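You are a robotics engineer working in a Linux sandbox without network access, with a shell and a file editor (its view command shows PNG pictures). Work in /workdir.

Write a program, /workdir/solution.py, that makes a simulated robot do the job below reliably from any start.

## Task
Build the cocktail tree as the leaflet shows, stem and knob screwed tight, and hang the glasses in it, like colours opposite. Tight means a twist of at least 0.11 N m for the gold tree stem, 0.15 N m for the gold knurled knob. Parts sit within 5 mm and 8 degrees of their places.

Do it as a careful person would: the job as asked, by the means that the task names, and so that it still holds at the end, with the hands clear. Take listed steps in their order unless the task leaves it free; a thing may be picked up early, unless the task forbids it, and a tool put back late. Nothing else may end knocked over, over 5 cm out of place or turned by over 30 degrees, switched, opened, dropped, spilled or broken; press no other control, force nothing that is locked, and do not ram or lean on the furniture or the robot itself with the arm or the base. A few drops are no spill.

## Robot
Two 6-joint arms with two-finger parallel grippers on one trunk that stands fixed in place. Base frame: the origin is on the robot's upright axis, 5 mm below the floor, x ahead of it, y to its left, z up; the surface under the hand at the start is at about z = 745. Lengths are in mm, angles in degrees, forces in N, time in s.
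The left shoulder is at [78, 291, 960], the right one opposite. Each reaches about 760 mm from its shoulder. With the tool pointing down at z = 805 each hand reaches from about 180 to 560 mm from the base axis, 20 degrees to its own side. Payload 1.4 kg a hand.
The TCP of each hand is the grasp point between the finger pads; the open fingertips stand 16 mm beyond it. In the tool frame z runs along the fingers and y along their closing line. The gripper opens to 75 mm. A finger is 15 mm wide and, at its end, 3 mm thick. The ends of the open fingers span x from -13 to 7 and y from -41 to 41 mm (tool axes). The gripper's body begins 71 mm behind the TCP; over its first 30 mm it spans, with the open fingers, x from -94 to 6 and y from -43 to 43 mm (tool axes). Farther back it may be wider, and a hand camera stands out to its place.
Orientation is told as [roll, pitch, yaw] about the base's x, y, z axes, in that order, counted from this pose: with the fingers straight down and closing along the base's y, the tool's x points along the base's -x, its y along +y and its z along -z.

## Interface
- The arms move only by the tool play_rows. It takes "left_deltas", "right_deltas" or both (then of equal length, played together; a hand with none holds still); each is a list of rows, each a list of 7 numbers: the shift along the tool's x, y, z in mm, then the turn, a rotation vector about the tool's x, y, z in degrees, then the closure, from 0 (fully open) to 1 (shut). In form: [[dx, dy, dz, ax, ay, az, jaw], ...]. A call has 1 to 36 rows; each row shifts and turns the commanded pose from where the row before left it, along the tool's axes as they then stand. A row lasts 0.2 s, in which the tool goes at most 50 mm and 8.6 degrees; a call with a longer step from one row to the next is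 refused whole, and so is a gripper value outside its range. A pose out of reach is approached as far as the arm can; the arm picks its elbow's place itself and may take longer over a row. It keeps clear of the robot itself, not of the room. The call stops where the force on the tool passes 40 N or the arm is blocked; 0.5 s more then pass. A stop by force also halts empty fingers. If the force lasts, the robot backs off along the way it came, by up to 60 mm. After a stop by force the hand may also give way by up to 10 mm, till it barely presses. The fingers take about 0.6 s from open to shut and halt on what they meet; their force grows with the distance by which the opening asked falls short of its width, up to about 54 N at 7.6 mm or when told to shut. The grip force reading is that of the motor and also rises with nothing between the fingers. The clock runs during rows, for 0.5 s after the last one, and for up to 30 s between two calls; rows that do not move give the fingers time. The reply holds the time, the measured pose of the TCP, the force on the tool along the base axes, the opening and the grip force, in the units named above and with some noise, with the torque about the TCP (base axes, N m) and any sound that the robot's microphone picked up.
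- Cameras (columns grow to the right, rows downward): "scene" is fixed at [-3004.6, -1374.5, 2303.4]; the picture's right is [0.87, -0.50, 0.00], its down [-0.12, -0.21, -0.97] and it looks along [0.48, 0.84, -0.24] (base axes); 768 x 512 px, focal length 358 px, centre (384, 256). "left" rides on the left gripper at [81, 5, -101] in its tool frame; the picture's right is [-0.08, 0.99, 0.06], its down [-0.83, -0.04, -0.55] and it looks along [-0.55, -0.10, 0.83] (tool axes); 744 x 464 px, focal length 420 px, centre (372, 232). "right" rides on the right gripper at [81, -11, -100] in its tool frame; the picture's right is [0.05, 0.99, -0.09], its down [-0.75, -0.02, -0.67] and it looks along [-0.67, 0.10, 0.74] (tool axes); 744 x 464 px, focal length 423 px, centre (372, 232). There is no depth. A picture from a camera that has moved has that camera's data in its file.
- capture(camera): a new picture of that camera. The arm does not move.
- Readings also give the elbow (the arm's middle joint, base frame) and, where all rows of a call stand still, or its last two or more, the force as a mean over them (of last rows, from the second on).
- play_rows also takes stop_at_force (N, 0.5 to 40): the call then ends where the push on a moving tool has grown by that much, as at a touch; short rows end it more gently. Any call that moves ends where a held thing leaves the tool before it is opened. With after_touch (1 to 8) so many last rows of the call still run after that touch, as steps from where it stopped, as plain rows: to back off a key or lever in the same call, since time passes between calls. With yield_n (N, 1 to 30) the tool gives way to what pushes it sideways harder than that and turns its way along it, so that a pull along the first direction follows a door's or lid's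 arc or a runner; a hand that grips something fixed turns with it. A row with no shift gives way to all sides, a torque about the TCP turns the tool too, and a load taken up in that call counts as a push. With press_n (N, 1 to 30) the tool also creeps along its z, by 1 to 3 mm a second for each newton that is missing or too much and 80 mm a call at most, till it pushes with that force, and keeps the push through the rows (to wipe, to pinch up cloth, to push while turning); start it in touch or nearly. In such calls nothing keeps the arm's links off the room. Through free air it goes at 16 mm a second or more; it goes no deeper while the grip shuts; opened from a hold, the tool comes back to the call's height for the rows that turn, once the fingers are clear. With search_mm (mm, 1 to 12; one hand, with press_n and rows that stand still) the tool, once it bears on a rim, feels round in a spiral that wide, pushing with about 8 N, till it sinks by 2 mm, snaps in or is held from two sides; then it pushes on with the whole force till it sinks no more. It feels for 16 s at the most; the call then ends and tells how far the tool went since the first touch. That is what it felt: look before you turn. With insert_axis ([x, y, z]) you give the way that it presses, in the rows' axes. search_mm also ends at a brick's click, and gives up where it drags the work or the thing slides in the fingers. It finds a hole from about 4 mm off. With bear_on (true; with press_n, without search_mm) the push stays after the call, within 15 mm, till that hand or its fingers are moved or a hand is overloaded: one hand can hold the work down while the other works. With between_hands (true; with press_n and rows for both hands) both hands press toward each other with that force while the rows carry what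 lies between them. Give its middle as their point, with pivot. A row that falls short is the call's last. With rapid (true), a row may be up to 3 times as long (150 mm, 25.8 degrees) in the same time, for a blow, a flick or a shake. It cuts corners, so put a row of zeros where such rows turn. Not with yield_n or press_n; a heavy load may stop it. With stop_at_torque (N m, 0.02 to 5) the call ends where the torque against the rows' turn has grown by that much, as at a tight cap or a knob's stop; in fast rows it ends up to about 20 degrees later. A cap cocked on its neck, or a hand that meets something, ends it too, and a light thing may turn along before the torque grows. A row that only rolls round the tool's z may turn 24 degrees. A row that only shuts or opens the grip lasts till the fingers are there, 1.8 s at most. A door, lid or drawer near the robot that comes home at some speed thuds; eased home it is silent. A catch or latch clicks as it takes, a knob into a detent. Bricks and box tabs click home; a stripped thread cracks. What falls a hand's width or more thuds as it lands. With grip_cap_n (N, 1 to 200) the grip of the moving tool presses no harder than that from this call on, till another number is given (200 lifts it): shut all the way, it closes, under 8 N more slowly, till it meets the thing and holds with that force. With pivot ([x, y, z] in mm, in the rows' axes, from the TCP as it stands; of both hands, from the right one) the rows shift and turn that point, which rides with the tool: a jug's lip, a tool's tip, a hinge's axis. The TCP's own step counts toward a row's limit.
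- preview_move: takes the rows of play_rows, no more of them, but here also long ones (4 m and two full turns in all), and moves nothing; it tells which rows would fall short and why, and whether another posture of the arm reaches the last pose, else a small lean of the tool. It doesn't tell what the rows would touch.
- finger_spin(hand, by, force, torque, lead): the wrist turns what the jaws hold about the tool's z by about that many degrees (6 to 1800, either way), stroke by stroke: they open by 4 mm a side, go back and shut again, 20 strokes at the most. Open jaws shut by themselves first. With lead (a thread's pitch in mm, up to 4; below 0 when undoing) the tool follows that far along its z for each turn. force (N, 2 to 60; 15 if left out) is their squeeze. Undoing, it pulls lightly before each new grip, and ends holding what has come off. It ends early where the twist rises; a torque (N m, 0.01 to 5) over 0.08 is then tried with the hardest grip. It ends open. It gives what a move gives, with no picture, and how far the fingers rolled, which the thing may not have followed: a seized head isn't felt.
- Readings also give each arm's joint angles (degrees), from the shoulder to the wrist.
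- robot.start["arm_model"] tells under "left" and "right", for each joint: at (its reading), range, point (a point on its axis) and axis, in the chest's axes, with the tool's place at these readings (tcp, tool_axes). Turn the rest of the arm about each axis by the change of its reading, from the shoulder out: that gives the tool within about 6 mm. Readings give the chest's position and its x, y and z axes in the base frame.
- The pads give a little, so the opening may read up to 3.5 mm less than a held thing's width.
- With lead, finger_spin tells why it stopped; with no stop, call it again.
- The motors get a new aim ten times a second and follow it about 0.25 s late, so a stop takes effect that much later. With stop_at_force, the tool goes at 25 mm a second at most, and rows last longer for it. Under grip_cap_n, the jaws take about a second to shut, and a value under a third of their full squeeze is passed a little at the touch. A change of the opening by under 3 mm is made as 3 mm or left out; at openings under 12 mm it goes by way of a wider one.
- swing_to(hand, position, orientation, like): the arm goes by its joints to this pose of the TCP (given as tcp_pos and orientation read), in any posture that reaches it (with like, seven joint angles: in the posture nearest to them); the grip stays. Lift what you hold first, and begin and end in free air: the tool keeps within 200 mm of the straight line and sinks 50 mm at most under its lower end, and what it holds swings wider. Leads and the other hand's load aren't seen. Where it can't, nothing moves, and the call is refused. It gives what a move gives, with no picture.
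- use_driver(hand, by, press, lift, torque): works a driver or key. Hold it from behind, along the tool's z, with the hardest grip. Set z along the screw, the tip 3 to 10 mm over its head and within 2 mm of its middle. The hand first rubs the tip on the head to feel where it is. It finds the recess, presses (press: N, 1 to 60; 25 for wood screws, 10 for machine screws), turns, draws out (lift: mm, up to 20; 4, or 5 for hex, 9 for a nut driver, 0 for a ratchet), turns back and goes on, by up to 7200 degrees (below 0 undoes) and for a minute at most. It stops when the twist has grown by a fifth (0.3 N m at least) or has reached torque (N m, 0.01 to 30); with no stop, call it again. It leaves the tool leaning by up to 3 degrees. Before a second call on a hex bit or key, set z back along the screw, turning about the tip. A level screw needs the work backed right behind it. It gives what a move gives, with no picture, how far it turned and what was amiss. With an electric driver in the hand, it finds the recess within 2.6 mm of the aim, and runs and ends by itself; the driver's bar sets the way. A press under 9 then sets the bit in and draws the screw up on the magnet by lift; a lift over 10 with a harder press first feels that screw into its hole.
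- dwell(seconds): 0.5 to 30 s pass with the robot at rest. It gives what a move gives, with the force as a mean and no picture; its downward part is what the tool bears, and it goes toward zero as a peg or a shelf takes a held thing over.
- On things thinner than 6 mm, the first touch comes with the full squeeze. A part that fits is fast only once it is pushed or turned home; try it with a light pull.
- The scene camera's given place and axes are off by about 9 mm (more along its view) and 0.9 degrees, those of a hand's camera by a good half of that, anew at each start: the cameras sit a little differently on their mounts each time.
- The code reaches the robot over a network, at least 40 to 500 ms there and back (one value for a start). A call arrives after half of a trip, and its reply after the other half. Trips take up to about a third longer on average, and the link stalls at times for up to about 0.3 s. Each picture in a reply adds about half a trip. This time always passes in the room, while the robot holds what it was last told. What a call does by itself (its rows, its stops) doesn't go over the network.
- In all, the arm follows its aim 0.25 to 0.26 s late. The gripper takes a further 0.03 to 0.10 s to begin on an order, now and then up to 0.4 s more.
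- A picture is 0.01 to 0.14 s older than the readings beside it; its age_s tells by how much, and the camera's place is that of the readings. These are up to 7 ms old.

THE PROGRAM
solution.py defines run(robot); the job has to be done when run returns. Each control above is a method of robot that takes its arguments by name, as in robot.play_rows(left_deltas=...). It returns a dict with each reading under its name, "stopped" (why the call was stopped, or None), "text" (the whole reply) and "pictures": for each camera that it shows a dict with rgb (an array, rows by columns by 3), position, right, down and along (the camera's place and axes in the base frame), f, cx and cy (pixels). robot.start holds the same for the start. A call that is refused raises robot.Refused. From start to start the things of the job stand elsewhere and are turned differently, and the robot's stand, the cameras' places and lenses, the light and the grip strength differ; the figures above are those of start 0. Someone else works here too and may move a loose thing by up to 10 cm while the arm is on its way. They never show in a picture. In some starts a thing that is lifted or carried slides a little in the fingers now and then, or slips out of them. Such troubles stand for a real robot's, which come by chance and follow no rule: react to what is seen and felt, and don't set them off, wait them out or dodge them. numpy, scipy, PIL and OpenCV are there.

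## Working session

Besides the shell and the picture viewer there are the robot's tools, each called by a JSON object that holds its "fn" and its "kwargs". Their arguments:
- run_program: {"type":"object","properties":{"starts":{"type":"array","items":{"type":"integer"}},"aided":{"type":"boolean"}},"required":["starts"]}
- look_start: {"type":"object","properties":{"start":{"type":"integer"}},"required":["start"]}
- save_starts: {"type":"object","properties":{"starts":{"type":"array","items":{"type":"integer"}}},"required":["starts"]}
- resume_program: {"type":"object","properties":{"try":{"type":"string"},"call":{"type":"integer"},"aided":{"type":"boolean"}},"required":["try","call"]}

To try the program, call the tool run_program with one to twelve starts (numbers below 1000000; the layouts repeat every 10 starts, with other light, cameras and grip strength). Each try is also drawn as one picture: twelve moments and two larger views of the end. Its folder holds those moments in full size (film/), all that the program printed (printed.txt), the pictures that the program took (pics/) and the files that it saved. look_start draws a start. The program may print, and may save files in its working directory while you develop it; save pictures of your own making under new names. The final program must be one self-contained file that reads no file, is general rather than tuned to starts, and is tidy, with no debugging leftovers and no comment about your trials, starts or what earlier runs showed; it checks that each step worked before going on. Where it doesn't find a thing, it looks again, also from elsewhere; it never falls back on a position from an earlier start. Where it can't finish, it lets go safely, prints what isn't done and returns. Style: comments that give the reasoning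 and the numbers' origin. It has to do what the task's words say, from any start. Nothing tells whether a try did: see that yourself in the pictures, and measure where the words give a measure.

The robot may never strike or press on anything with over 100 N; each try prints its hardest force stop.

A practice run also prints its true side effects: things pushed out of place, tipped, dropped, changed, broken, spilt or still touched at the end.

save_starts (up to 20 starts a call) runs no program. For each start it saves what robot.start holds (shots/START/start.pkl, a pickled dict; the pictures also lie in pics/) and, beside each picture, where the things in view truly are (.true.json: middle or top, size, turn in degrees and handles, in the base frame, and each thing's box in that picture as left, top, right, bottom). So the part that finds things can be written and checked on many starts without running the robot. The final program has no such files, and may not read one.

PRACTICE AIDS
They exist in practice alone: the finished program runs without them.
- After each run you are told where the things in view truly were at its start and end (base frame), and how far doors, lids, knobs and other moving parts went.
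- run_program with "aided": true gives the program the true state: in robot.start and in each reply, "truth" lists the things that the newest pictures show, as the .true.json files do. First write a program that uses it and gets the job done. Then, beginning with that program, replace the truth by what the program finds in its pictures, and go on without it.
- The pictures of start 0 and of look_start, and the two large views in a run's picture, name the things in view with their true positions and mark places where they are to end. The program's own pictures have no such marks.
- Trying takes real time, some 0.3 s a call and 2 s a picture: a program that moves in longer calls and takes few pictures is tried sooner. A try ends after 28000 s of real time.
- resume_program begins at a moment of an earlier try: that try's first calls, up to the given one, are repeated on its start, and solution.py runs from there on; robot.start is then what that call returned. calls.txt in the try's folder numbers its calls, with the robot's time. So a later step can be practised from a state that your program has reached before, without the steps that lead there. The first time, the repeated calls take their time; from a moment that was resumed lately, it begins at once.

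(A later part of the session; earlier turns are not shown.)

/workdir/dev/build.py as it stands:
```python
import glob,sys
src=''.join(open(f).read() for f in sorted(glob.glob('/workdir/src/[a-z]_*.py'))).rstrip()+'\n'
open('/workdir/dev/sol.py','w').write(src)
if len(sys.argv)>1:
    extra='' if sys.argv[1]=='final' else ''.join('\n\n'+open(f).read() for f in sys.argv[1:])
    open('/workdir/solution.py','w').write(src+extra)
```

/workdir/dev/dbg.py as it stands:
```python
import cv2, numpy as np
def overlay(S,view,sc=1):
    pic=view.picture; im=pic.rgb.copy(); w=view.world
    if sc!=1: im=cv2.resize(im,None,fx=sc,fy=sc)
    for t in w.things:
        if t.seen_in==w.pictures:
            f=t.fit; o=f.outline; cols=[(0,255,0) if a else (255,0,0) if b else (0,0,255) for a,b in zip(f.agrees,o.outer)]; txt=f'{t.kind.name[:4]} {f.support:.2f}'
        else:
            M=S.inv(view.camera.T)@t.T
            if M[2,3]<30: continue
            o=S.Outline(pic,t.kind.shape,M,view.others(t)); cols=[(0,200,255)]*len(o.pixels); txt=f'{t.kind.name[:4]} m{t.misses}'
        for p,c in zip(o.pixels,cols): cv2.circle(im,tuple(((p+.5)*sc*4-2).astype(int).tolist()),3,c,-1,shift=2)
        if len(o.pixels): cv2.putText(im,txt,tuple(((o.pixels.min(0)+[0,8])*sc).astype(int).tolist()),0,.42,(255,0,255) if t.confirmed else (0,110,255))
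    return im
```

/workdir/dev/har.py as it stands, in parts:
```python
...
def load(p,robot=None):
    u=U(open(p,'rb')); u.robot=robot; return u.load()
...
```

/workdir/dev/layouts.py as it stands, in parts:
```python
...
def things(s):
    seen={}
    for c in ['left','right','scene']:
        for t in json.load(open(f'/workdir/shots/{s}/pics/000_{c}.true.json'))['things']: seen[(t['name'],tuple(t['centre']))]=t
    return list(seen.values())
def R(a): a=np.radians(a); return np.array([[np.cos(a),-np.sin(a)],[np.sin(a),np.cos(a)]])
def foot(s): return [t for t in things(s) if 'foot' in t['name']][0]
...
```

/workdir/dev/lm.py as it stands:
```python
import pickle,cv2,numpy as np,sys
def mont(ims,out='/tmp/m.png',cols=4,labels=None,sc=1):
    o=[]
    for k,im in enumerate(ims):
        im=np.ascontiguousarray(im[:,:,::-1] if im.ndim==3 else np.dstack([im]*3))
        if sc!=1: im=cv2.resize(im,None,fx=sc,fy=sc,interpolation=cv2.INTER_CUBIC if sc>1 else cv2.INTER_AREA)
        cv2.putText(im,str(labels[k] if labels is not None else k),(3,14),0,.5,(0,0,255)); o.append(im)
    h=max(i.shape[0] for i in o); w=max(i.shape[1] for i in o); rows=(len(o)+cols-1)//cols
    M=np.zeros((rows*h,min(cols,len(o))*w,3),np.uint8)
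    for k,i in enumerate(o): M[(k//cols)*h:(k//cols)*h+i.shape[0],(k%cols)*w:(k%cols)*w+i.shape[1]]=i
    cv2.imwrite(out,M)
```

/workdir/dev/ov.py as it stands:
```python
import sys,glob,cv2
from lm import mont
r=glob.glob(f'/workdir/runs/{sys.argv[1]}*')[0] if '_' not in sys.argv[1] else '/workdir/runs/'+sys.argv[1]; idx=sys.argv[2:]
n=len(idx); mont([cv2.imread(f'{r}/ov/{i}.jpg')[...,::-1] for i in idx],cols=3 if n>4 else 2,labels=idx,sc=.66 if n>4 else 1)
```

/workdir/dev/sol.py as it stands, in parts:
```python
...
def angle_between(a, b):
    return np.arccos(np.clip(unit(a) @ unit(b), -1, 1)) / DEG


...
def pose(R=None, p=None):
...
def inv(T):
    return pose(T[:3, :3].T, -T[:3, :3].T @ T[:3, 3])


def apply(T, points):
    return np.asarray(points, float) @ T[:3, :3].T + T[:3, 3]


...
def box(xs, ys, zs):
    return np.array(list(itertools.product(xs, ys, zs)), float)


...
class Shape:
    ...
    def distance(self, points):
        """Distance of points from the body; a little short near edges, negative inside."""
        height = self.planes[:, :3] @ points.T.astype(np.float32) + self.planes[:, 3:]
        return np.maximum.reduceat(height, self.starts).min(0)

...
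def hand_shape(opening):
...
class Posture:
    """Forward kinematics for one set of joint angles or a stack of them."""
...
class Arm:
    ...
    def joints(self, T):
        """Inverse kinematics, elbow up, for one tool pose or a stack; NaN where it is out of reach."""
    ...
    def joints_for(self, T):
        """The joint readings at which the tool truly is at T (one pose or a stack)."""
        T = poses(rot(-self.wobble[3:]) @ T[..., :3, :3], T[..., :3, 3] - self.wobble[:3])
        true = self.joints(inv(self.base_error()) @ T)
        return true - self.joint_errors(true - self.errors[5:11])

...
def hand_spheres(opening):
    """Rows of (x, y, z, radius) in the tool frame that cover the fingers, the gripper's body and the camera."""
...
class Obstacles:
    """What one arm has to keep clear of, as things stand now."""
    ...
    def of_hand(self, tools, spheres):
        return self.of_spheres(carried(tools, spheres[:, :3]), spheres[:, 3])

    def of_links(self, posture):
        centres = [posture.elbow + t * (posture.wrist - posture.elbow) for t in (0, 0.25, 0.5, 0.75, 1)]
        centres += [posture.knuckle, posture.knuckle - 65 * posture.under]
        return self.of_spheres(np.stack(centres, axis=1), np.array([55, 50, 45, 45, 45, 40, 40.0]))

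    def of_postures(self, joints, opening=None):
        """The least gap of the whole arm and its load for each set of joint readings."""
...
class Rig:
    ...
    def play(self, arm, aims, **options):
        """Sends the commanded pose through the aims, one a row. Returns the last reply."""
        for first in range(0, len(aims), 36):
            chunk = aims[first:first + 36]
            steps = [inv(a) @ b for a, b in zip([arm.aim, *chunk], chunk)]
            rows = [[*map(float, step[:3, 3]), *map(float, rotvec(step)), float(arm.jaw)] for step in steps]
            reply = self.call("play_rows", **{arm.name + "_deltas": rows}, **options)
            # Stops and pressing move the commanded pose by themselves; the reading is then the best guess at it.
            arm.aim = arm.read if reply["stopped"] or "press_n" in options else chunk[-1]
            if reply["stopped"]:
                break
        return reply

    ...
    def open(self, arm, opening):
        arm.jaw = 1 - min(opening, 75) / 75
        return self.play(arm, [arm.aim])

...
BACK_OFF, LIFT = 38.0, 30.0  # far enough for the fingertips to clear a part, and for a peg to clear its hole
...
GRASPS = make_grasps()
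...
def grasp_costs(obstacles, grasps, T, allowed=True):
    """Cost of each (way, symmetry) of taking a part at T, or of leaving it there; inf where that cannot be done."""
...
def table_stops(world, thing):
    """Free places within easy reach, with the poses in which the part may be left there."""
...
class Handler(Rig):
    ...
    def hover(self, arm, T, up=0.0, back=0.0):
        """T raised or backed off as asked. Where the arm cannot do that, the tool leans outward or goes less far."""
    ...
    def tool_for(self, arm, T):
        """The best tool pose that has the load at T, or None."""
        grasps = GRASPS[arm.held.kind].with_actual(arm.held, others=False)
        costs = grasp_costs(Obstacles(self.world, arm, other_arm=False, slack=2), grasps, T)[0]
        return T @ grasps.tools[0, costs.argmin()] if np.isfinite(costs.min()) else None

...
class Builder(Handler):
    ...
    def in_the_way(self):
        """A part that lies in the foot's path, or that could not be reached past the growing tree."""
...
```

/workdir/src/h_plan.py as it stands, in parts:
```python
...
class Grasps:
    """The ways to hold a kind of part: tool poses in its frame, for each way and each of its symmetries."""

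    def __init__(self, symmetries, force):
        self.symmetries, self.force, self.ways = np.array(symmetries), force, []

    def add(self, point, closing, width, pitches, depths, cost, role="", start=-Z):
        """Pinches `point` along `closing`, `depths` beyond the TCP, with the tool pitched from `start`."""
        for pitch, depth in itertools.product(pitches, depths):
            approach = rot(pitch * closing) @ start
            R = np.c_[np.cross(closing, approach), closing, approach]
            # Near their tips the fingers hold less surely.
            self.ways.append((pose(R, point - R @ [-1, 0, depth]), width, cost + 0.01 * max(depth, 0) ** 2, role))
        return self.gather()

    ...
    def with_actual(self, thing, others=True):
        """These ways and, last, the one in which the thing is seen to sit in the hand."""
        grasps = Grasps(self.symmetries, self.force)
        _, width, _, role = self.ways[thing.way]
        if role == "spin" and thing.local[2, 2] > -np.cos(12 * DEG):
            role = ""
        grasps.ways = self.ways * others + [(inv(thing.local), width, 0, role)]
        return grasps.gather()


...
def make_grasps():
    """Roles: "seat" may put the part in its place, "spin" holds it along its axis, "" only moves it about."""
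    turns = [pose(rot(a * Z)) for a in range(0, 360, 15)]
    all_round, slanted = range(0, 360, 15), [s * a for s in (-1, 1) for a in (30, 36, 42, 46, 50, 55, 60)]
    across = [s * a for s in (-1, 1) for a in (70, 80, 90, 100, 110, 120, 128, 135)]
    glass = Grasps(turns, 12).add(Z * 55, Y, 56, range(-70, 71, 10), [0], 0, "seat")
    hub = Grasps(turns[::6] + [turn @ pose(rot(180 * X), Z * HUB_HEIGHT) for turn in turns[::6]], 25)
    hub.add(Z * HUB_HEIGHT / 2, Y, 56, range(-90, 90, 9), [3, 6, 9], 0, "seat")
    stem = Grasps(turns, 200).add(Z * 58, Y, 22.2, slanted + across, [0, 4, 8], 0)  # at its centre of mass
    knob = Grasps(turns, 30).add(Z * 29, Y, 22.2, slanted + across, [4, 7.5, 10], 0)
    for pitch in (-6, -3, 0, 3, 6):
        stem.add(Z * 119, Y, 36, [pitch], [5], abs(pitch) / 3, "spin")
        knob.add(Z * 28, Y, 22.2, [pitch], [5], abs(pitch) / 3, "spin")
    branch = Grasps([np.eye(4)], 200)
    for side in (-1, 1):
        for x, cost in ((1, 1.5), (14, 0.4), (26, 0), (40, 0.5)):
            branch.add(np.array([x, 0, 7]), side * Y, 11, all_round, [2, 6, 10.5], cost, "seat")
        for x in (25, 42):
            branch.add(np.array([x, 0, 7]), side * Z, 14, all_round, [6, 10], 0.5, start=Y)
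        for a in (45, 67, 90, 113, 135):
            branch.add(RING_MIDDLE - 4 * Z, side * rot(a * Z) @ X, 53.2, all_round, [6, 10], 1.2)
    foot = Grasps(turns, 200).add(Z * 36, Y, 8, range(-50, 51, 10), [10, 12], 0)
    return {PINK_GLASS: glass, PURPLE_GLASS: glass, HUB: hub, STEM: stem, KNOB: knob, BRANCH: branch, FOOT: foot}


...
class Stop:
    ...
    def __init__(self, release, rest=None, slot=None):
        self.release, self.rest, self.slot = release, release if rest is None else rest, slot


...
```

```bash
cd /workdir; sed -n '24,58p;188,226p;298,309p' runs/017_start34/dev.txt | cut -c1-230 | sed 's/play_rows //'; cd dev; python3 ov.py 017_start34 11 12 13 14
```

```text
[17 42] >> draw_foot
[18 46] l 12 [-209.2 -368.9   85.3    0.5    4.8  -14.2] 0.4  -> [468.6 156.8 841.7] [ -1.9   0.4 -16.9] F [2.1 1.  0.3] w 44.9 0.1 
[19 46] PIC 10 l 0.2s 5 
[20 48] l 2 [ 1.1  1.7 28.5 -0.2  0.2 -0.4] 0.71  -> [468.3 158.8 815.7] [ -1.7   0.2 -16.2] F [ 4.6 -1.   0.7] w 22.1 0.1 
[21 49] l 1 [ 0.9 -0.8  2.7 -0.   0.4  0.3] 0.71  -> [467.  157.  813.4] [ -1.7   0.4 -16.4] F [ 0.1 -0.5  0.5] w 22.1 0.0 
[22 50] l 3 [-0.3  1.6 22.2 -0.   0.2  0.1] 0.71  -> [464.9 158.4 790.7] [ -1.7   1.1 -16.3] F [-6.2  2.   0.7] w 22.1 0.1 
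[23 52] l 1 [-2.3  0.4 -0.5 -0.  -0.5  0.2] 0.71  -> [466.7 158.8 791.2] [ -1.6   0.9 -16.3] F [ 8.3 -1.7  0.6] w 22.1 0.0 
[24 53] l 2 [0. 0. 0. 0. 0. 0.] 1.0 {'grip_cap_n': 200} -> [466.4 158.7 790.7] [ -1.4   1.  -16.2] F [ 0.1 -0.6  1.3] w 6.9 60.4 
[25 54] l 4 [21.8  1.7  0.3 -0.  -0.  -0. ] 1.0  -> [463.8 159.2 791. ] [ -1.4  -3.2 -16.3] F [ 8.7 -2.3  3. ] w 7.3 59.7 
[26 56] l 4 [21.8  2.   1.2  0.   4.2 -0.2] 1.0  -> [463.3 161.3 791. ] [ -1.6  -3.9 -16.1] F [ 6.1 -2.2  1.5] w 7.3 60.2 
[27 57] l 4 [21.7  1.   2.9 -0.2  4.9 -0. ] 1.0  -> [462.4 161.2 790.6] [ -1.5  -3.8 -16.2] F [10.  -4.3  0.5] w 7.3 59.8 
[28 59] l 4 [21.5  1.2  4.3 -0.1  4.8 -0.1] 1.0  -> [459.3 162.8 790.6] [ -1.5  -3.5 -16.3] F [10.6 -4.4  3.1] w 7.3 60.4 
[29 60] l 4 [21.   0.9  6.1 -0.   4.5 -0.2] 1.0  -> [454.1 163.7 789.5] [ -1.6  -3.3 -16.3] F [15.1 -5.8 -0.2] w 7.3 60.0 
[30 62] l 4 [20.8  1.6  6.7 -0.1  4.3 -0.2] 1.0  -> [448.3 166.9 788.8] [ -1.5  -3.  -16.1] F [13.5 -4.6  5.8] w 7.3 60.1 
[31 65] l 10 [-106.8   -6.7  -22.5    0.9  -26.1    0.3] 1.0  -> [454.8 162.9 791.3] [ -1.6  -4.6 -16.2] F [1.8 0.  1. ] w 7.3 59.9 
[32 66] l 1 [0. 0. 0. 0. 0. 0.] 0.71  -> [451.4 164.2 791.5] [ -1.7  -3.7 -16.1] F [0.4 0.  0.2] w 22.1 0.0 
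[33 67] l 4 [  0.9  -0.8 -37.8  -0.   -0.   -0. ] 0.71  -> [444.8 166.4 822.8] [ -1.7  -2.6 -16.1] F [-1.3  0.8 -1.4] w 22.1 0.0 
[34 67] PIC 11 l 0.2s 5 
[34 67] CHECKPOINT 
[34 67] >> draw_foot
[35 69] l 3 [-13.1  -2.3 -14.1   0.2   3.6   0.1] 0.4  -> [457.3 160.9 842.4] [ -1.6   0.2 -16.3] F [-8.5  2.7 -0.2] w 45.2 0.2 
[36 69] PIC 12 l 0.2s 5 
[37 71] l 2 [ 1.1  1.5 29.7  0.1  0.7  0.2] 0.71  -> [455.3 161.4 814.1] [ -1.6   1.1 -16.5] F [-8.   2.6  0.2] w 22.1 0.0 
[38 72] l 3 [-1.5  2.  22.8  0.1 -0.4 -0.1] 0.71  -> [457.8 162.6 791.6] [ -1.7   0.6 -16.3] F [ 1.2 -0.7  0.1] w 22.1 0.0 
[39 74] l 2 [0. 0. 0. 0. 0. 0.] 1.0 {'grip_cap_n': 200} -> [458.1 163.1 791.2] [ -1.5   0.5 -16.3] F [ 1.2 -1.2  2.3] w 6.9 60.1 
[40 75] l 4 [21.7  1.8  0.3 -0.  -0.   0. ] 1.0  -> [456.  164.1 791.5] [ -1.8  -3.6 -16.3] F [10.1 -3.3  1.6] w 6.9 60.1 
[41 77] l 4 [21.9  1.7  1.2 -0.3  4.1 -0.1] 1.0  -> [455.  164.9 791.1] [ -1.8  -4.4 -16.3] F [ 8.3 -3.4  1.1] w 7.3 60.0 
[42 78] l 4 [21.9  1.4  2.5 -0.3  4.8 -0.2] 1.0  -> [454.1 165.2 790.7] [ -1.7  -4.2 -16.2] F [10.5 -4.6  0.4] w 7.3 59.7 
[43 80] l 4 [21.7  1.4  3.9 -0.2  4.6 -0. ] 1.0  -> [452.  165.9 790.5] [ -1.7  -4.2 -16.3] F [13.4 -5.8  1.8] w 7.3 60.1 
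[44 81] l 4 [21.3  1.5  5.5 -0.2  4.6 -0.1] 1.0  -> [446.4 168.4 789.5] [ -1.7  -3.8 -16.4] F [16.1 -5.9  6.6] w 7.3 60.1 
[45 82] l 3 [16.2  0.7  4.3 -0.2  4.2 -0.2] 1.0  -> [444.2 168.8 788.9] [ -1.8  -3.4 -16.4] F [13.8 -6.3  3.6] w 6.9 60.2 
[46 85] l 10 [-109.8   -8.   -19.9    1.1  -26.7    0.8] 1.0  -> [450.7 164.3 791.4] [ -1.8  -5.  -16.4] F [ 6.9 -1.6  0.5] w 6.9 60.1 
[47 86] l 1 [0. 0. 0. 0. 0. 0.] 0.71  -> [447.6 166.  791.3] [ -1.9  -4.1 -16.3] F [-0.9  0.2  0. ] w 22.1 0.0 
[48 88] l 4 [  1.   -0.9 -37.7  -0.    0.   -0. ] 0.71  -> [440.2 168.9 822. ] [ -1.9  -3.  -16.3] F [ 0.9 -0.1 -0.2] w 22.1 0.0 
[49 88] PIC 13 l 0.2s 5 
[162 254] l 26 [  1.9   5.6   0.2  -0.5   3.7 174.5] 1.0  -> [443.  168.6 901.3] [  -0.2   -2.8 -109.4] F [-1.1 -0.4  0.7] w 35.0 60.1 
[163 256] l 1 [0. 0. 0. 0. 0. 0.] 0.33  -> [442.7 168.2 901.3] [  -0.2   -2.8 -109.6] F [ 0.8 -0.1  0.9] w 49.8 0.0 
[164 259] l 14 [   1.6   -4.2   -4.4   -0.    -0.2 -180.1] 0.33 {'rapid': True} -> [440.5 168.2 902.2] [ 0.5  2.4 70.5] F [-3.7  0.9 -1.3] w 49.8 0.1 
[165 261] l 2 [0. 0. 0. 0. 0. 0.] 1.0 {'grip_cap_n': 25} -> [441.5 167.8 902.7] [ 0.2  2.4 70.7] F [ 0.3 -0.2 -0.5] w 35.3 22.0 
[166 267] l 27 [ -2.4   3.8   2.2   0.    0.2 180.1] 1.0 {'stop_at_torque': 0.25} -> [442.9 168.  899.8] [  -0.6   -3.2 -109.1] F [ 2.  -1.6  1.2] w 35.3 21.6 
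[167 268] l 1 [0. 0. 0. 0. 0. 0.] 0.33  -> [442.9 168.1 899.8] [  -0.6   -3.2 -109.3] F [ 1.7 -0.5 -0.6] w 50.2 0.0 
[168 272] l 13 [   1.6   -4.2   -1.6   -0.    -0.2 -180.1] 0.33 {'rapid': True} -> [440.3 167.7 901.8] [ 0.6  2.4 70.3] F [-2.4  0.  -0.1] w 50.2 0.0 
[169 274] l 2 [0. 0. 0. 0. 0. 0.] 1.0 {'grip_cap_n': 25} -> [441.1 167.4 901.6] [ 0.1  2.4 70.6] F [-0.3 -1.2  0.3] w 35.3 22.1 
[170 280] l 27 [ -2.4   3.8   2.2   0.    0.2 180.1] 1.0 {'stop_at_torque': 0.25} -> [443.1 169.8 899.4] [  -0.5   -3.  -109.4] F [ 7.6 -3.7  0.4] w 35.3 22.9 
[171 281] l 1 [0. 0. 0. 0. 0. 0.] 0.33  -> [442.7 168.6 899.1] [  -0.5   -2.9 -109.5] F [ 1.5 -0.3  0.2] w 50.2 0.1 
[172 284] l 14 [   1.7   -4.2   -1.6   -0.    -0.2 -180.1] 0.33 {'rapid': True} -> [440.9 167.7 901.2] [ 0.6  2.4 70.3] F [ 5.3 -1.6  0. ] w 50.2 0.0 
[173 286] l 2 [0. 0. 0. 0. 0. 0.] 1.0 {'grip_cap_n': 25} -> [441.5 168.3 901. ] [ 0.   2.3 70.6] F [-1.7 -0.9  0. ] w 35.3 21.4 
[174 292] l 27 [ -2.4   3.8   2.2   0.    0.2 180.1] 1.0 {'stop_at_torque': 0.25} -> [442.5 167.5 898.6] [  -0.3   -3.1 -109.4] F [ 4.8 -2.4  1.9] w 35.3 21.9 
[175 294] l 1 [0. 0. 0. 0. 0. 0.] 0.33  -> [442.6 168.3 898.3] [  -0.4   -3.1 -109.2] F [ 1.2  0.1 -0.4] w 50.2 0.0 
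[176 297] l 13 [   1.6   -4.2   -1.6   -0.    -0.2 -180.1] 0.33 {'rapid': True} -> [440.4 167.  900.9] [ 0.4  2.2 70.4] F [ 5.  -0.8  1. ] w 50.2 0.1 
[177 299] l 2 [0. 0. 0. 0. 0. 0.] 1.0 {'grip_cap_n': 25} -> [441.6 168.2 900.3] [ 0.1  2.4 70.6] F [-0.1 -1.2  0.6] w 35.3 21.8 
[178 305] l 27 [ -2.4   3.8   2.2   0.    0.2 180.1] 1.0 {'stop_at_torque': 0.25} -> [442.9 168.9 897.4] [  -0.8   -3.1 -109.1] F [-2.1 -0.4 -0.3] w 35.3 21.9 
[179 306] l 1 [0. 0. 0. 0. 0. 0.] 0.33  -> [443.  168.3 897.5] [  -0.7   -3.  -109.2] F [ 1.6 -0.8 -0.1] w 50.2 0.0 
[180 309] l 13 [   1.6   -4.2   -1.6   -0.    -0.2 -180.1] 0.33 {'rapid': True} -> [440.3 168.6 900.8] [ 0.2  2.4 70.5] F [ 4.8 -0.8  0.9] w 50.2 0.1 
[181 311] l 2 [0. 0. 0. 0. 0. 0.] 1.0 {'grip_cap_n': 25} -> [441.5 168.4 899.7] [ 0.   2.4 70.7] F [-3.2  0.2 -0.1] w 35.3 21.6 
[182 317] l 27 [ -2.4   3.8   2.2   0.    0.2 180.1] 1.0 {'stop_at_torque': 0.25} -> [442.4 167.5 897. ] [  -0.7   -3.2 -109.5] F [-3.3  1.8  0.3] w 35.3 22.2 
[183 319] l 1 [0. 0. 0. 0. 0. 0.] 0.33  -> [442.5 167.3 896.8] [  -0.6   -3.4 -109.4] F [ 0.2 -0.1  0.6] w 50.2 0.1 
[184 322] l 13 [   1.6   -4.2   -1.6   -0.1   -0.2 -180.1] 0.33 {'rapid': True} -> [440.8 168.1 899.6] [ 0.3  2.4 70.7] F [ 5.4 -2.   0.7] w 50.2 0.2 
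[185 324] l 2 [0. 0. 0. 0. 0. 0.] 1.0 {'grip_cap_n': 25} -> [441.  168.9 900.2] [ 0.2  2.4 70.7] F [ 5.3 -1.3  0.4] w 35.3 21.7 
[186 330] l 27 [ -2.4   3.8   2.2   0.    0.2 180.1] 1.0 {'stop_at_torque': 0.25} -> [443.3 168.7 897.6] [  -0.6   -3.3 -109.1] F [ 7.9 -6.   2. ] w 35.3 21.4 
[187 332] l 1 [0. 0. 0. 0. 0. 0.] 0.33  -> [442.5 167.7 897.1] [  -0.7   -3.4 -109.2] F [ 1.6 -0.7 -0.1] w 50.2 0.0 
[188 335] l 13 [   1.6   -4.2   -1.6   -0.1   -0.2 -180.1] 0.33 {'rapid': True} -> [440.5 168.6 898.8] [ 0.5  2.4 70.6] F [ 7.5 -1.8 -0.1] w 50.2 0.2 
[189 337] l 2 [0. 0. 0. 0. 0. 0.] 1.0 {'grip_cap_n': 25} -> [441.7 168.4 898.9] [ 0.4  2.3 70.7] F [ 0.1 -0.9  0.4] w 35.3 22.2 
[190 343] l 27 [ -2.4   3.8   2.2   0.1   0.2 180.1] 1.0 {'stop_at_torque': 0.25} -> [442.7 168.2 896.2] [  -0.6   -3.1 -108.2] F [ 1.7 -1.5  0.1] w 35.3 22.3 
[191 344] l 1 [0. 0. 0. 0. 0. 0.] 0.33  -> [441.8 169.  896.2] [  -0.6   -3.  -108.5] F [ 2.4 -1.5 -0.2] w 50.2 0.1 
[192 347] l 13 [   1.6   -4.2   -1.6   -0.1   -0.2 -180.1] 0.33 {'rapid': True} -> [440.3 169.1 898.4] [ 0.5  2.3 70.5] F [-1.   0.5  0.2] w 50.2 0.0 
[193 349] l 2 [0. 0. 0. 0. 0. 0.] 1.0 {'grip_cap_n': 25} -> [441.5 169.1 898.4] [ 0.3  2.2 70.8] F [-1.7 -0.9  0.1] w 35.3 21.6 
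[194 354] l 27 [ -2.4   3.8   2.2   0.1   0.2 180.1] 1.0 {'stop_at_torque': 0.25} -> [465.7 163.7 899. ] [ -2.9  -5.4 -15. ] F [-4.6  2.3 -0.4] w 0.0 0.1 STOP stopped in row 14 (left hand): the held thing left the tool; 
[195 355] l 1 [0. 0. 0. 0. 0. 0.] 0.81  -> [466.1 164.  899. ] [ -2.9  -5.5 -15. ] F [-0.9 -0.1 -0.2] w 13.9 0.1 
[196 357] l 7 [  0.1  -1.5  -1.1  -0.8   5.6 -76.1] 0.81 {'rapid': True} -> [470.9 168.  900.4] [-0.7  0.8 61. ] F [ 6.5 -0.3  0.9] w 13.9 0.1 
[197 358] l 2 [0. 0. 0. 0. 0. 0.] 1.0 {'grip_cap_n': 200} -> [468.6 166.5 900.1] [-0.1  0.9 61. ] F [ 1.7  0.4 -0.1] w 0.0 46.0 
[198 358] ## T 61.0/-0.02 [[(853, -140)] [-113]]
[199 360] l 1 [ 0.  0.  0.  0. -0.  1.] 1.0  -> [466.2 165.1 900.5] [ 0.   1.7 60.4] F [-0.9  0.1 -0.6] w 0.0 46.0 
[200 361] l 1 [ 0.  0.  0. -0. -0.  1.] 1.0  -> [464.3 165.6 901.4] [ 0.4  1.9 59.3] F [-8.1  0.5 -1.9] w 0.0 45.9 
[272 436] >> pick left knob[236.7  79.4 756.3] 
[273 441] r 16 [ 199.7 -142.4 -271.1   68.6   11.6   81.8] 0.0  -> [ 301.1 -363.6 1110.1] [  0.3 -40.2 -15.4] F [-0.1  0.6 -0.2] w 74.9 0.0 
[274 446] l 23 [ -75.9 -122.5  143.8  -14.2  -52.1   67.7] 0.4  -> [262.  121.4 800.8] [   0.6  -49.4 -121.6] F [ 2.5  0.2 -2. ] w 45.9 0.2 
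[275 446] PIC 43 l 0.1s 3 
[276 448] l 3 [ 1.4  3.6 30.2 -0.4 -0.   0.3] 0.52  -> [254.8  99.8 780.2] [   1.6  -49.5 -122.3] F [2.9 0.6 0.5] w 36.0 0.0 
[277 449] l 3 [ 0.6 -1.8 22.5  0.3  0.1 -0.2] 0.52  -> [245.   87.5 765.8] [   1.4  -49.4 -122.1] F [0.8 0.9 1. ] w 36.0 0.0 
[278 450] l 1 [-0.3  0.6  1.4  0.3 -0.1 -0.1] 0.52  -> [244.7  85.7 765.9] [   1.4  -49.4 -122.1] F [-0.5  0.9  1.2] w 36.0 0.1 
[279 452] l 2 [0. 0. 0. 0. 0. 0.] 1.0 {'grip_cap_n': 30} -> [244.1  85.3 764.8] [   0.5  -49.6 -121.6] F [0.  0.2 0. ] w 22.1 28.9 
[280 454] l 4 [-22.8   0.2 -19.5  -0.    0.   -0. ] 1.0  -> [242.3  86.3 791.9] [   0.   -49.6 -121.3] F [-0.7  0.6 -1.9] w 22.1 28.4 
[281 454] PIC 44 l 0.2s 2 HELD knob[0. 0. 0. 0. 0. 0.] unseen
[281 454] >> put_down left stop[260.   40.  744.5][0. 0. 1.] 
[281 454] ## TROUBLE the left arm finds no free way
```

View /tmp/m.png

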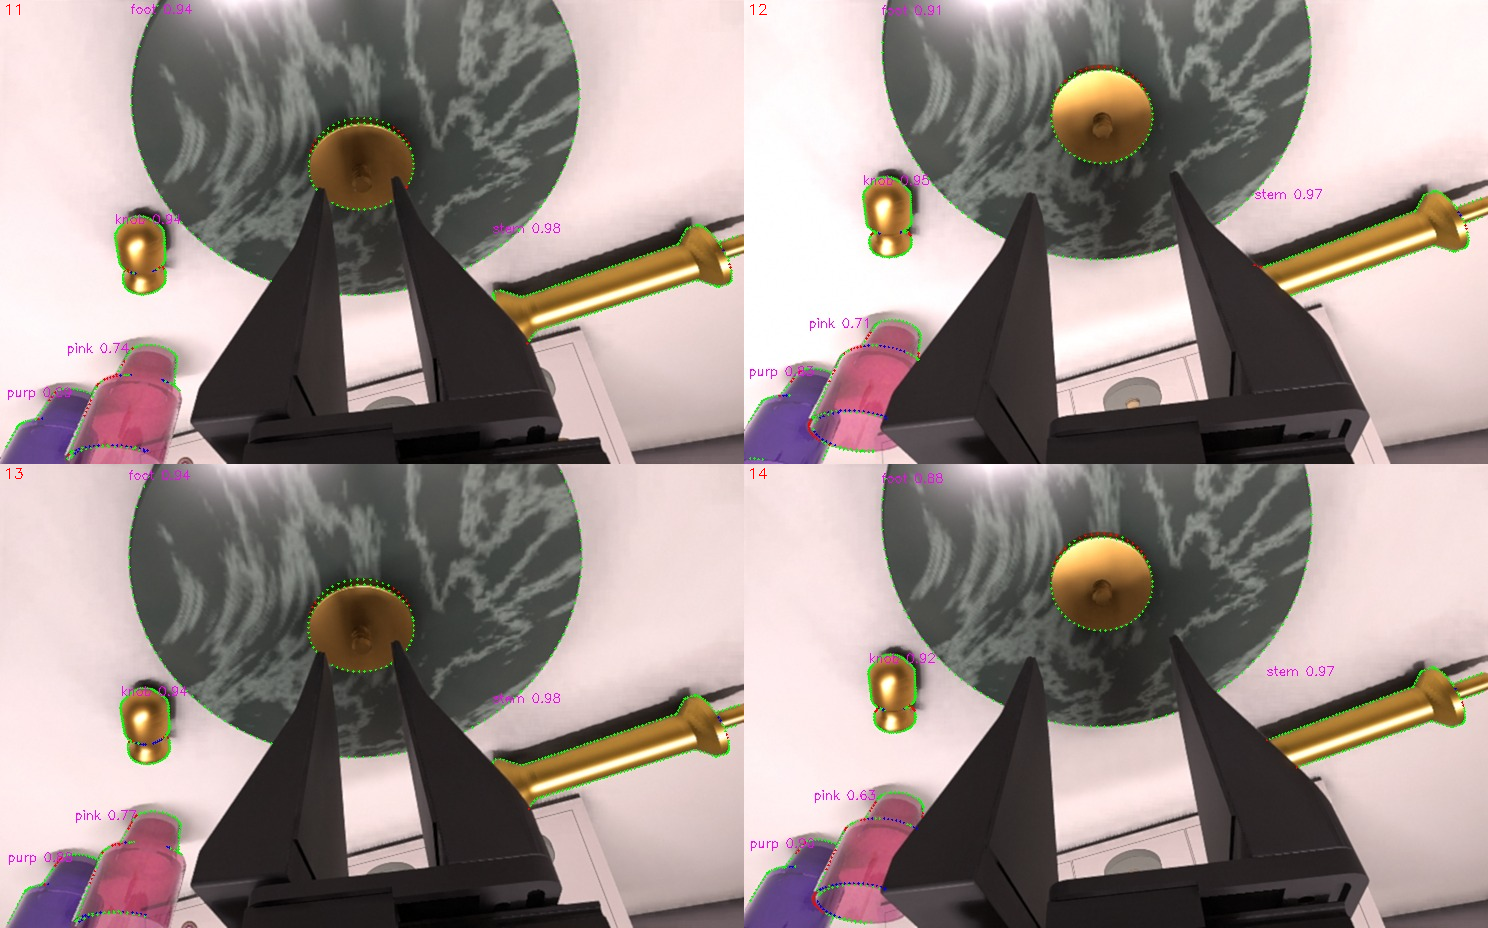

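```bash
cd /workdir/dev; export OPENBLAS_NUM_THREADS=1; grep -n "TROUBLE\|CHECK\|>>" ../runs/017_start15/dev.txt | tail -8; cat > t1.py <<'E'
from har import *
H=load('/workdir/runs/017_start34/ck/281.pkl'); w=H.world; L=H.arms[0]
T=pose(p=(260,40,744.5)); tool=H.tool_for(L,T); print(tool)
hv=H.hover(L,tool,up=LIFT); q=L.joints_for(hv); o=Obstacles(w,L)
for qq in (L.joints(L.read),q):
    p=Posture(L,qq[None]); print(qq,o.of_postures(qq[None]),o.of_links(p),o.of_hand(p.tool,hand_spheres(22)))
print([(t.kind.name,t.middle) for t in w.things]); print(w.fence)
import glob
f=sorted(glob.glob('/workdir/runs/017_start15/ck/*.pkl'),key=lambda s:int(s.split('/')[-1][:-4]))[-1]
H=load(f); w=H.world
print([(t.kind.name,t.middle) for t in w.things],H.site)
t=next(H.in_the_way()); print(t.T)
for a in H.arms:
    c=grasp_costs(Obstacles(w,a,[t],False),GRASPS[t.kind],t.T); print(np.isfinite(c).sum(),c.min())
st=table_stops(w,t); print(len(st),{tuple(apply(s.rest,t.kind.shape.middle)[:2].round(-1)) for s in st})
E
python3 t1.py
```

```text
65:[53 87] CHECKPOINT 
66:[53 87] >> set_aside branch[617.2  30.9 745.6]
67:[53 87] >> fetch branch[617.2  30.9 745.6]   
68:[53 87] ## TROUBLE there is no way to handle the branch
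69:[53 87] CHECKPOINT 
70:[53 87] >> set_aside branch[617.2  30.9 745.6]
71:[53 87] >> fetch branch[617.2  30.9 745.6]   
72:[53 87] ## TROUBLE there is no way to handle the branch
[[ -0.2  -1.   -0.2 261.7]
 [ -0.7   0.3  -0.6  46.5]
 [  0.7   0.   -0.7 781.2]
 [  0.    0.    0.    1. ]]
[ 29.   21.3 134.6  26.8  40.4 -93.5] [2.6] [-1.] [14.6]
[ 25.4  25.4 139.4   5.7  46.9 103.5] [1.4] [-4.1] [20.8]
[('branch rest', array([456.3, 464.9, 756.5])), ('branch', array([323. , 340.5, 749.9])), ('branch', array([453.1, 583.3, 767.9])), ('pink glass', array([564.3, -52.1, 781.6])), ('pink glass', array([ 375.9, -278.9,  781.5])), ('purple glass', array([ 584.5, -150.2,  781.5])), ('purple glass', array([ 230.8, -166.1,  781.8])), ('hub', array([442.3, 171.8, 908. ])), ('knob', array([234.8,  79.7, 782.1])), ('stem', array([442.9, 171.6, 852.5])), ('branch', array([495.2, 427.9, 760.9])), ('branch', array([495.7, 490.7, 765.6])), ('foot', array([442.9, 170. , 766.1]))]
[[   0.9   -0.5 -654.2]
 [   0.6    0.8 -821.8]
 [   1.    -0.1 -663.9]
 [   1.    -0.3 -675.4]
 [   0.9    0.4 -739. ]
 [   1.     0.1 -687.5]
 [   1.     0.2 -713. ]
 [   1.     0.1 -689.7]]
[('branch rest', array([413.6, 234.2, 752.6])), ('branch', array([276. , 162.9, 745.6])), ('branch', array([416.9, 412.1, 745.8])), ('foot', array([367.6, -43. , 761.9])), ('pink glass', array([ 436.7, -367.8,  779. ])), ('purple glass', array([ 362.2, -228.3,  777.5])), ('purple glass', array([ 317.1, -356.7,  777.6])), ('hub', array([ 607.5, -384.4,  753.4])), ('stem', array([ 294.9, -488.7,  758.6])), ('branch', array([617.2,  30.9, 745.6])), ('branch', array([575.4, 187.4, 745.7])), ('knob', array([220.5,  79.9, 752.3])), ('pink glass', array([ 586.2, -519.1,  777.4]))] [360.  -50.  739.9]
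[[ -0.2  -1.   -0.1 628.3]
 [  0.9  -0.2   0.2 -17.6]
 [ -0.2  -0.    1.  760.8]
 [  0.    0.    0.    1. ]]
0 inf
0 inf
84 {(np.float64(520.0), np.float64(-260.0)), (np.float64(540.0), np.float64(-260.0)), (np.float64(580.0), np.float64(340.0)), (np.float64(580.0), np.float64(420.0)), (np.float64(300.0), np.float64(320.0)), (np.float64(600.0), np.float64(60.0)), (np.float64(460.0), np.float64(-500.0))}
```

```bash
cd /workdir/dev; export OPENBLAS_NUM_THREADS=1; cat layouts.py; cd ../src; python3 - <<'E'
s=open('h_plan.py').read()
s=s.replace('''    def __init__(self, symmetries, force):
        self.symmetries, self.force, self.ways = np.array(symmetries), force, []
''','''    def __init__(self, kind, symmetries, force):
        self.kind, self.symmetries, self.force, self.ways = kind, np.array(symmetries), force, []
''')
s=s.replace('''            # Near their tips the fingers hold less surely.
            self.ways.append((pose(R, point - R @ [-1, 0, depth]), width, cost + 0.01 * max(depth, 0) ** 2, role))
''','''            tool = pose(R, point - R @ [-1, 0, depth])
            # The blades widen behind the pads and must not meet a thicker piece of the part first.
            points = apply(inv(tool), np.vstack([self.kind.shape.points, self.kind.skin]))
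            if hand_shape(width + 1).distance((points[:, None] + box((-3, 3), [0], [-3])).reshape(-1, 3)).min() > 0:
                self.ways.append((tool, width, cost + 0.01 * max(depth, 0) ** 2, role))  # the tips hold less surely
''')
s=s.replace("Grasps(self.symmetries, self.force)","Grasps(self.kind, self.symmetries, self.force)")
s=s.replace("glass = Grasps(turns","glass = Grasps(PINK_GLASS, turns").replace("hub = Grasps(turns","hub = Grasps(HUB, turns").replace("stem = Grasps(turns","stem = Grasps(STEM, turns").replace("knob = Grasps(turns","knob = Grasps(KNOB, turns").replace("branch = Grasps([","branch = Grasps(BRANCH, [").replace("foot = Grasps(turns","foot = Grasps(FOOT, turns")
open('h_plan.py','w').write(s)
E
cd ../dev; python3 build.py; cat > t1.py <<'E'
from har import *
import layouts
for k,g in GRASPS.items(): print(k.name,len(g.ways))
g=GRASPS[STEM]; print(sorted({(round(angle_between(w[0][:3,2],-Z)*np.sign(w[0][0,2])),round(apply(inv(w[0]),Z*58)[2])) for w in g.ways if not w[3]}))
E
python3 t1.py
```

```text
import json,glob,numpy as np,pickle
def things(s):
    seen={}
    for c in ['left','right','scene']:
        for t in json.load(open(f'/workdir/shots/{s}/pics/000_{c}.true.json'))['things']: seen[(t['name'],tuple(t['centre']))]=t
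    return list(seen.values())
def R(a): a=np.radians(a); return np.array([[np.cos(a),-np.sin(a)],[np.sin(a),np.cos(a)]])
def foot(s): return [t for t in things(s) if 'foot' in t['name']][0]
S=sorted(int(p.split('/')[-1]) for p in glob.glob('/workdir/shots/*'))
LAY={}
for s in S:
    try: f=foot(s)
    except IndexError: continue
    for t in things(s):
        p=R(-f['yaw'])@(np.array(t['centre'][:2])-f['centre'][:2]); l=LAY.setdefault(s%10,[])
        if not any(n==t['name'] and np.linalg.norm(p-q)<30 for n,q,*_ in l): l.append((t['name'],p,t['yaw']-f['yaw'],t['tilt'],t['centre'][2]-f['foot_top_z'][0]))
def world(s):
    f=foot(s); return [(n,R(f['yaw'])@p+f['centre'][:2],y+f['yaw'],t,z) for n,p,y,t,z in LAY[s%10] if any(k in n for k in('tree','knob','hub','cordial','rest'))]
if __name__=='__main__':
  for s in S:
    try: W=world(s)
    except IndexError: print(s,'no foot'); continue
    d=lambda p:int(min(np.hypot(p[0]-60,p[1]-y) for y in(300,-300)))
    far=sorted([(d(p),n.split()[-1][:2]) for n,p,*_ in W if 'rest' not in n and 'foot' not in n])[::-1]; f=foot(s)
    print(s,[int(x) for x in f['centre'][:2]],d(f['centre']),'rot',int(f['yaw']-foot(s%10)['yaw']),'minx',int(min(w[1][0] for w in W)),' '.join(f'{n}{x}' for x,n in far if x>660 or x==far[0][0]))
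pink glass 15
purple glass 15
hub 60
stem 62
knob 95
branch 900
foot 20
[(-110, 8), (-100, 0), (-100, 4), (-100, 8), (-90, 0), (-90, 4), (-90, 8), (-80, 0), (-80, 4), (-80, 8), (-70, 0), (-70, 4), (-70, 8), (-60, 0), (-60, 4), (-60, 8), (-55, 0), (-55, 4), (-55, 8), (-50, 0), (-50, 4), (-50, 8), (-46, 0), (-46, 4), (-46, 8), (-42, 0), (-42, 4), (-42, 8), (-36, 0), (-36, 4), (-36, 8), (-30, 0), (-30, 4), (-30, 8), (70, 4), (70, 8), (80, 0), (80, 4), (80, 8), (90, 0), (90, 4), (90, 8), (100, 0), (100, 4), (100, 8), (110, 0), (110, 4), (110, 8), (120, 0), (120, 4), (120, 8), (128, 0), (128, 4), (128, 8), (135, 0), (135, 4), (135, 8)]
```

```bash
cd /workdir/dev; export OPENBLAS_NUM_THREADS=1; cat rp.sh replay.py; python3 layouts.py | awk '{printf "%s; ", $0}'; echo; python3 - <<'E'
import layouts
for s in (4,14,24,34):
    f=layouts.foot(s); print(s,[(t['name'].split()[-1],(layouts.R(-f['yaw'])@(layouts.np.array(t['centre'][:2])-f['centre'][:2])).round().tolist(),round((t['yaw']-f['yaw'])%360)) for t in layouts.things(s) if any(k in t['name'] for k in ('stem','knob','hub'))])
E
```

```text
cd /workdir/dev; export OPENBLAS_NUM_THREADS=1; python3 build.py; (python3 replay.py ../runs/008_start{0,1,2,13,4} > /tmp/r1.txt &  python3 replay.py ../runs/008_start{5,16,7,8,9} > /tmp/r2.txt; wait); cat /tmp/r1.txt /tmp/r2.txt
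import sol as S, sys, pickle, time, glob, numpy as np
from sol import *
from lm import mont
from dbg import overlay
import layouts
np.set_printoptions(precision=1,suppress=True,linewidth=200)
for r in sys.argv[1:]:
    D=pickle.load(open(r+'/log.pkl','rb')); s=int(r.split('start')[1]); t0=time.time()
    arms={h:Arm(h,D['start']) for h in('left','right')}; w=World(list(arms.values())); ims=[]
    for h in arms: ims.append(overlay(S,w.see(arms[h],D['start']['pictures'][h])))
    for l in D['log']:
        for a in arms.values(): a.note(l['r'])
        ims.append(overlay(S,w.see(arms[l['h']],l['pic'])))
    TR=layouts.world(s); P=[];Q=[];out=[];extra=[]
    for t in w.things:
        c=[(norm(p-t.middle[:2]),i) for i,(n,p,*_) in enumerate(TR) if all(k in n for k in t.kind.name.split()) and ('rest' in n)==(t.kind is REST)]
        if min(c)[0]<35: P.append(t.middle[:2]);Q.append(TR[min(c)[1]][1]); out.append((t,min(c)[1]))
        else: extra.append(f'{t.kind.name}{t.middle.round(0)}{"CONF" if t.confirmed else ""}')
    P=np.array(P);Q=np.array(Q);d=P-Q; pc=Q-Q.mean(0); a=(pc[:,0]*d[:,1]-pc[:,1]*d[:,0]).sum()/(pc**2).sum(); e=d-d.mean(0)-a*pc[:,::-1]*[-1,1]
    print(s,f'{time.time()-t0:.0f}s z{w.height-layouts.foot(s)["foot_top_z"][0]:.1f}',d.mean(0),f'{a/DEG:.1f}',' '.join(f'{t.kind.name[:2]}{len(t.seen_from)}{"" if t.confirmed else "?"}:{norm(x):.1f}'+(f'/T{angle_between(t.T[:3,2],Z)-TR[i][3]:.0f}' if abs(angle_between(t.T[:3,2],Z)-TR[i][3])>2 else '') for (t,i),x in zip(out,e)),'MISSING',[(TR[i][0],TR[i][1].round(0)) for i in range(len(TR)) if i not in [j for _,j in out]],'EXTRA',extra)
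    pickle.dump(ims,open(f'/tmp/ims{s}.pkl','wb'))
0 [541, 213] 488 rot 0 minx 288 gl687; 1 [542, -76] 531 rot 0 minx 323 gl540; 2 [470, -25] 493 rot 0 minx 188 br532; 3 [506, -65] 504 rot 0 minx 227 kn514; 4 [522, 205] 471 rot 0 minx 286 gl630; 5 [560, 167] 517 rot 0 minx 436 kn738 br719 hu709 gl679 br676; 6 [462, 269] 403 rot 0 minx 220 br584; 7 [698, 43] 687 rot 0 minx 491 br781 gl724 br700; 8 [465, 58] 471 rot 0 minx 287 st642; 9 [553, 147] 516 rot 0 minx 336 gl637; 10 [541, 213] 488 rot 0 minx 288 gl687; 11 [541, -76] 530 rot 0 minx 322 gl539; 12 [590, -507] 568 rot -45 minx 270 br794 br752; 13 [506, -65] 504 rot 0 minx 227 kn514; 14 [522, 205] 471 rot 0 minx 286 gl630; 15 [396, -21] 436 rot 0 minx 272 br615; 16 [522, 175] 478 rot 0 minx 280 gl638; 17 [698, 43] 687 rot 0 minx 491 br781 gl724 br700; 18 [664, 77] 643 rot 0 minx 486 st841 gl826 hu818 br706; 19 [553, 147] 516 rot 0 minx 336 gl637; 20 [541, 213] 488 rot 0 minx 288 gl687; 21 [740, -55] 722 rot 0 minx 521 gl717 gl707 br704 gl693; 22 [470, -25] 493 rot 0 minx 188 br532; 23 [506, -65] 504 rot 0 minx 227 kn514; 24 [456, 9] 491 rot 0 minx 219 st561; 25 [560, 167] 517 rot 0 minx 436 kn738 br719 hu709 gl679 br676; 26 [493, -29] 510 rot 0 minx 251 gl557; 27 [698, 43] 687 rot 0 minx 491 br781 gl724 br700; 28 [664, 77] 643 rot 0 minx 486 st841 gl826 hu818 br706; 29 [553, 147] 516 rot 0 minx 336 gl637; 30 [593, 165] 549 rot 0 minx 340 gl724 gl673; 31 [541, -76] 530 rot 0 minx 322 gl539; 32 [470, -25] 493 rot 0 minx 188 br532; 33 [712, 21] 709 rot 0 minx 433 kn689 gl683; 34 [468, 159] 431 rot 0 minx 231 gl561; 35 [560, 167] 517 rot 0 minx 436 kn738 br719 hu709 gl679 br676; 36 [493, -29] 510 rot 0 minx 251 gl557; 37 [544, 5] 566 rot 0 minx 337 br622; 38 [664, 77] 643 rot 0 minx 486 st841 gl826 hu818 br706; 39 [553, 147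] 516 rot 0 minx 336 gl637; 40 [493, 161] 454 rot 0 minx 240 gl626; 41 [740, -55] 722 rot 0 minx 521 gl717 gl707 br704 gl693; 42 [750, -161] 703 rot -45 minx 430 br950 br919; 43 [506, -65] 504 rot 0 minx 227 kn514; 44 [468, 159] 431 rot 0 minx 231 gl561; 45 [560, 167] 517 rot 0 minx 436 kn738 br719 hu709 gl679 br676; 46 [462, 269] 403 rot 0 minx 220 br584; 47 [698, 43] 687 rot 0 minx 491 br781 gl724 br700; 48 [664, 77] 643 rot 0 minx 486 st841 gl826 hu818 br706; 49 [610, -102] 584 rot 0 minx 393 br637; 50 [541, 213] 488 rot 0 minx 288 gl687; 51 [541, -76] 530 rot 0 minx 322 gl539; 52 [470, -25] 493 rot 0 minx 188 br532; 53 [506, -65] 504 rot 0 minx 227 kn514; 54 [522, 205] 471 rot 0 minx 286 gl630; 55 [396, -21] 436 rot 0 minx 272 br615; 56 [522, 175] 478 rot 0 minx 280 gl638; 57 [544, 5] 566 rot 0 minx 337 br622; 58 [664, 77] 643 rot 0 minx 486 st841 gl826 hu818 br706; 59 [553, 147] 516 rot 0 minx 336 gl637; 
4 [('hub', [195.0, -77.0], 305), ('stem', [-157.0, 84.0], 206), ('knob', [119.0, 48.0], 74)]
14 [('hub', [194.0, -77.0], 305), ('stem', [-157.0, 84.0], 206), ('knob', [119.0, 48.0], 74)]
24 [('hub', [194.0, -76.0], 305), ('stem', [-157.0, 85.0], 206), ('knob', [118.0, 49.0], 74)]
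34 [('hub', [194.0, -77.0], 305), ('stem', [-157.0, 84.0], 206), ('knob', [119.0, 48.0], 74)]
```

```bash
cd /workdir/dev; export OPENBLAS_NUM_THREADS=1; python3 - <<'E'
import layouts,numpy as np
d=lambda p:int(min(np.hypot(p[0]-60,p[1]-y) for y in(300,-300)))
for s in (18,28,38,48,58,42,12,5,25,7,17):
    print(s,[(t['name'].split()[-1],[int(x) for x in t['centre'][:2]],d(t['centre'])) for t in layouts.things(s) if any(k in t['name'] for k in ('tree','knob','hub','cordial')) and d(t['centre'])>690])
E
```

```text
18 [('hub', [857, -115], 818), ('branch', [766, 276], 706), ('glass', [834, -11], 826), ('stem', [901, -302], 841)]
28 [('hub', [857, -114], 818), ('branch', [766, 276], 706), ('glass', [834, -11], 826), ('stem', [901, -301], 841)]
38 [('hub', [857, -114], 818), ('branch', [766, 276], 706), ('glass', [834, -11], 826), ('stem', [901, -301], 841)]
48 [('hub', [857, -115], 818), ('branch', [766, 276], 706), ('glass', [834, -11], 826), ('stem', [901, -302], 841)]
58 [('hub', [857, -115], 818), ('branch', [766, 276], 706), ('glass', [834, -11], 826), ('stem', [901, -302], 841)]
42 [('foot', [750, -161], 703), ('branch', [1003, 183], 950), ('branch', [958, -103], 919)]
12 [('branch', [842, -163], 793), ('branch', [797, -448], 751)]
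5 [('knob', [744, 22], 738)]
25 [('hub', [762, -198], 709), ('branch', [774, 213], 719), ('knob', [744, 22], 738)]
7 [('branch', [820, 482], 781), ('glass', [766, -139], 724), ('branch', [759, 250], 700)]
17 [('branch', [820, 482], 781), ('glass', [766, -139], 724), ('branch', [759, 250], 700)]
```

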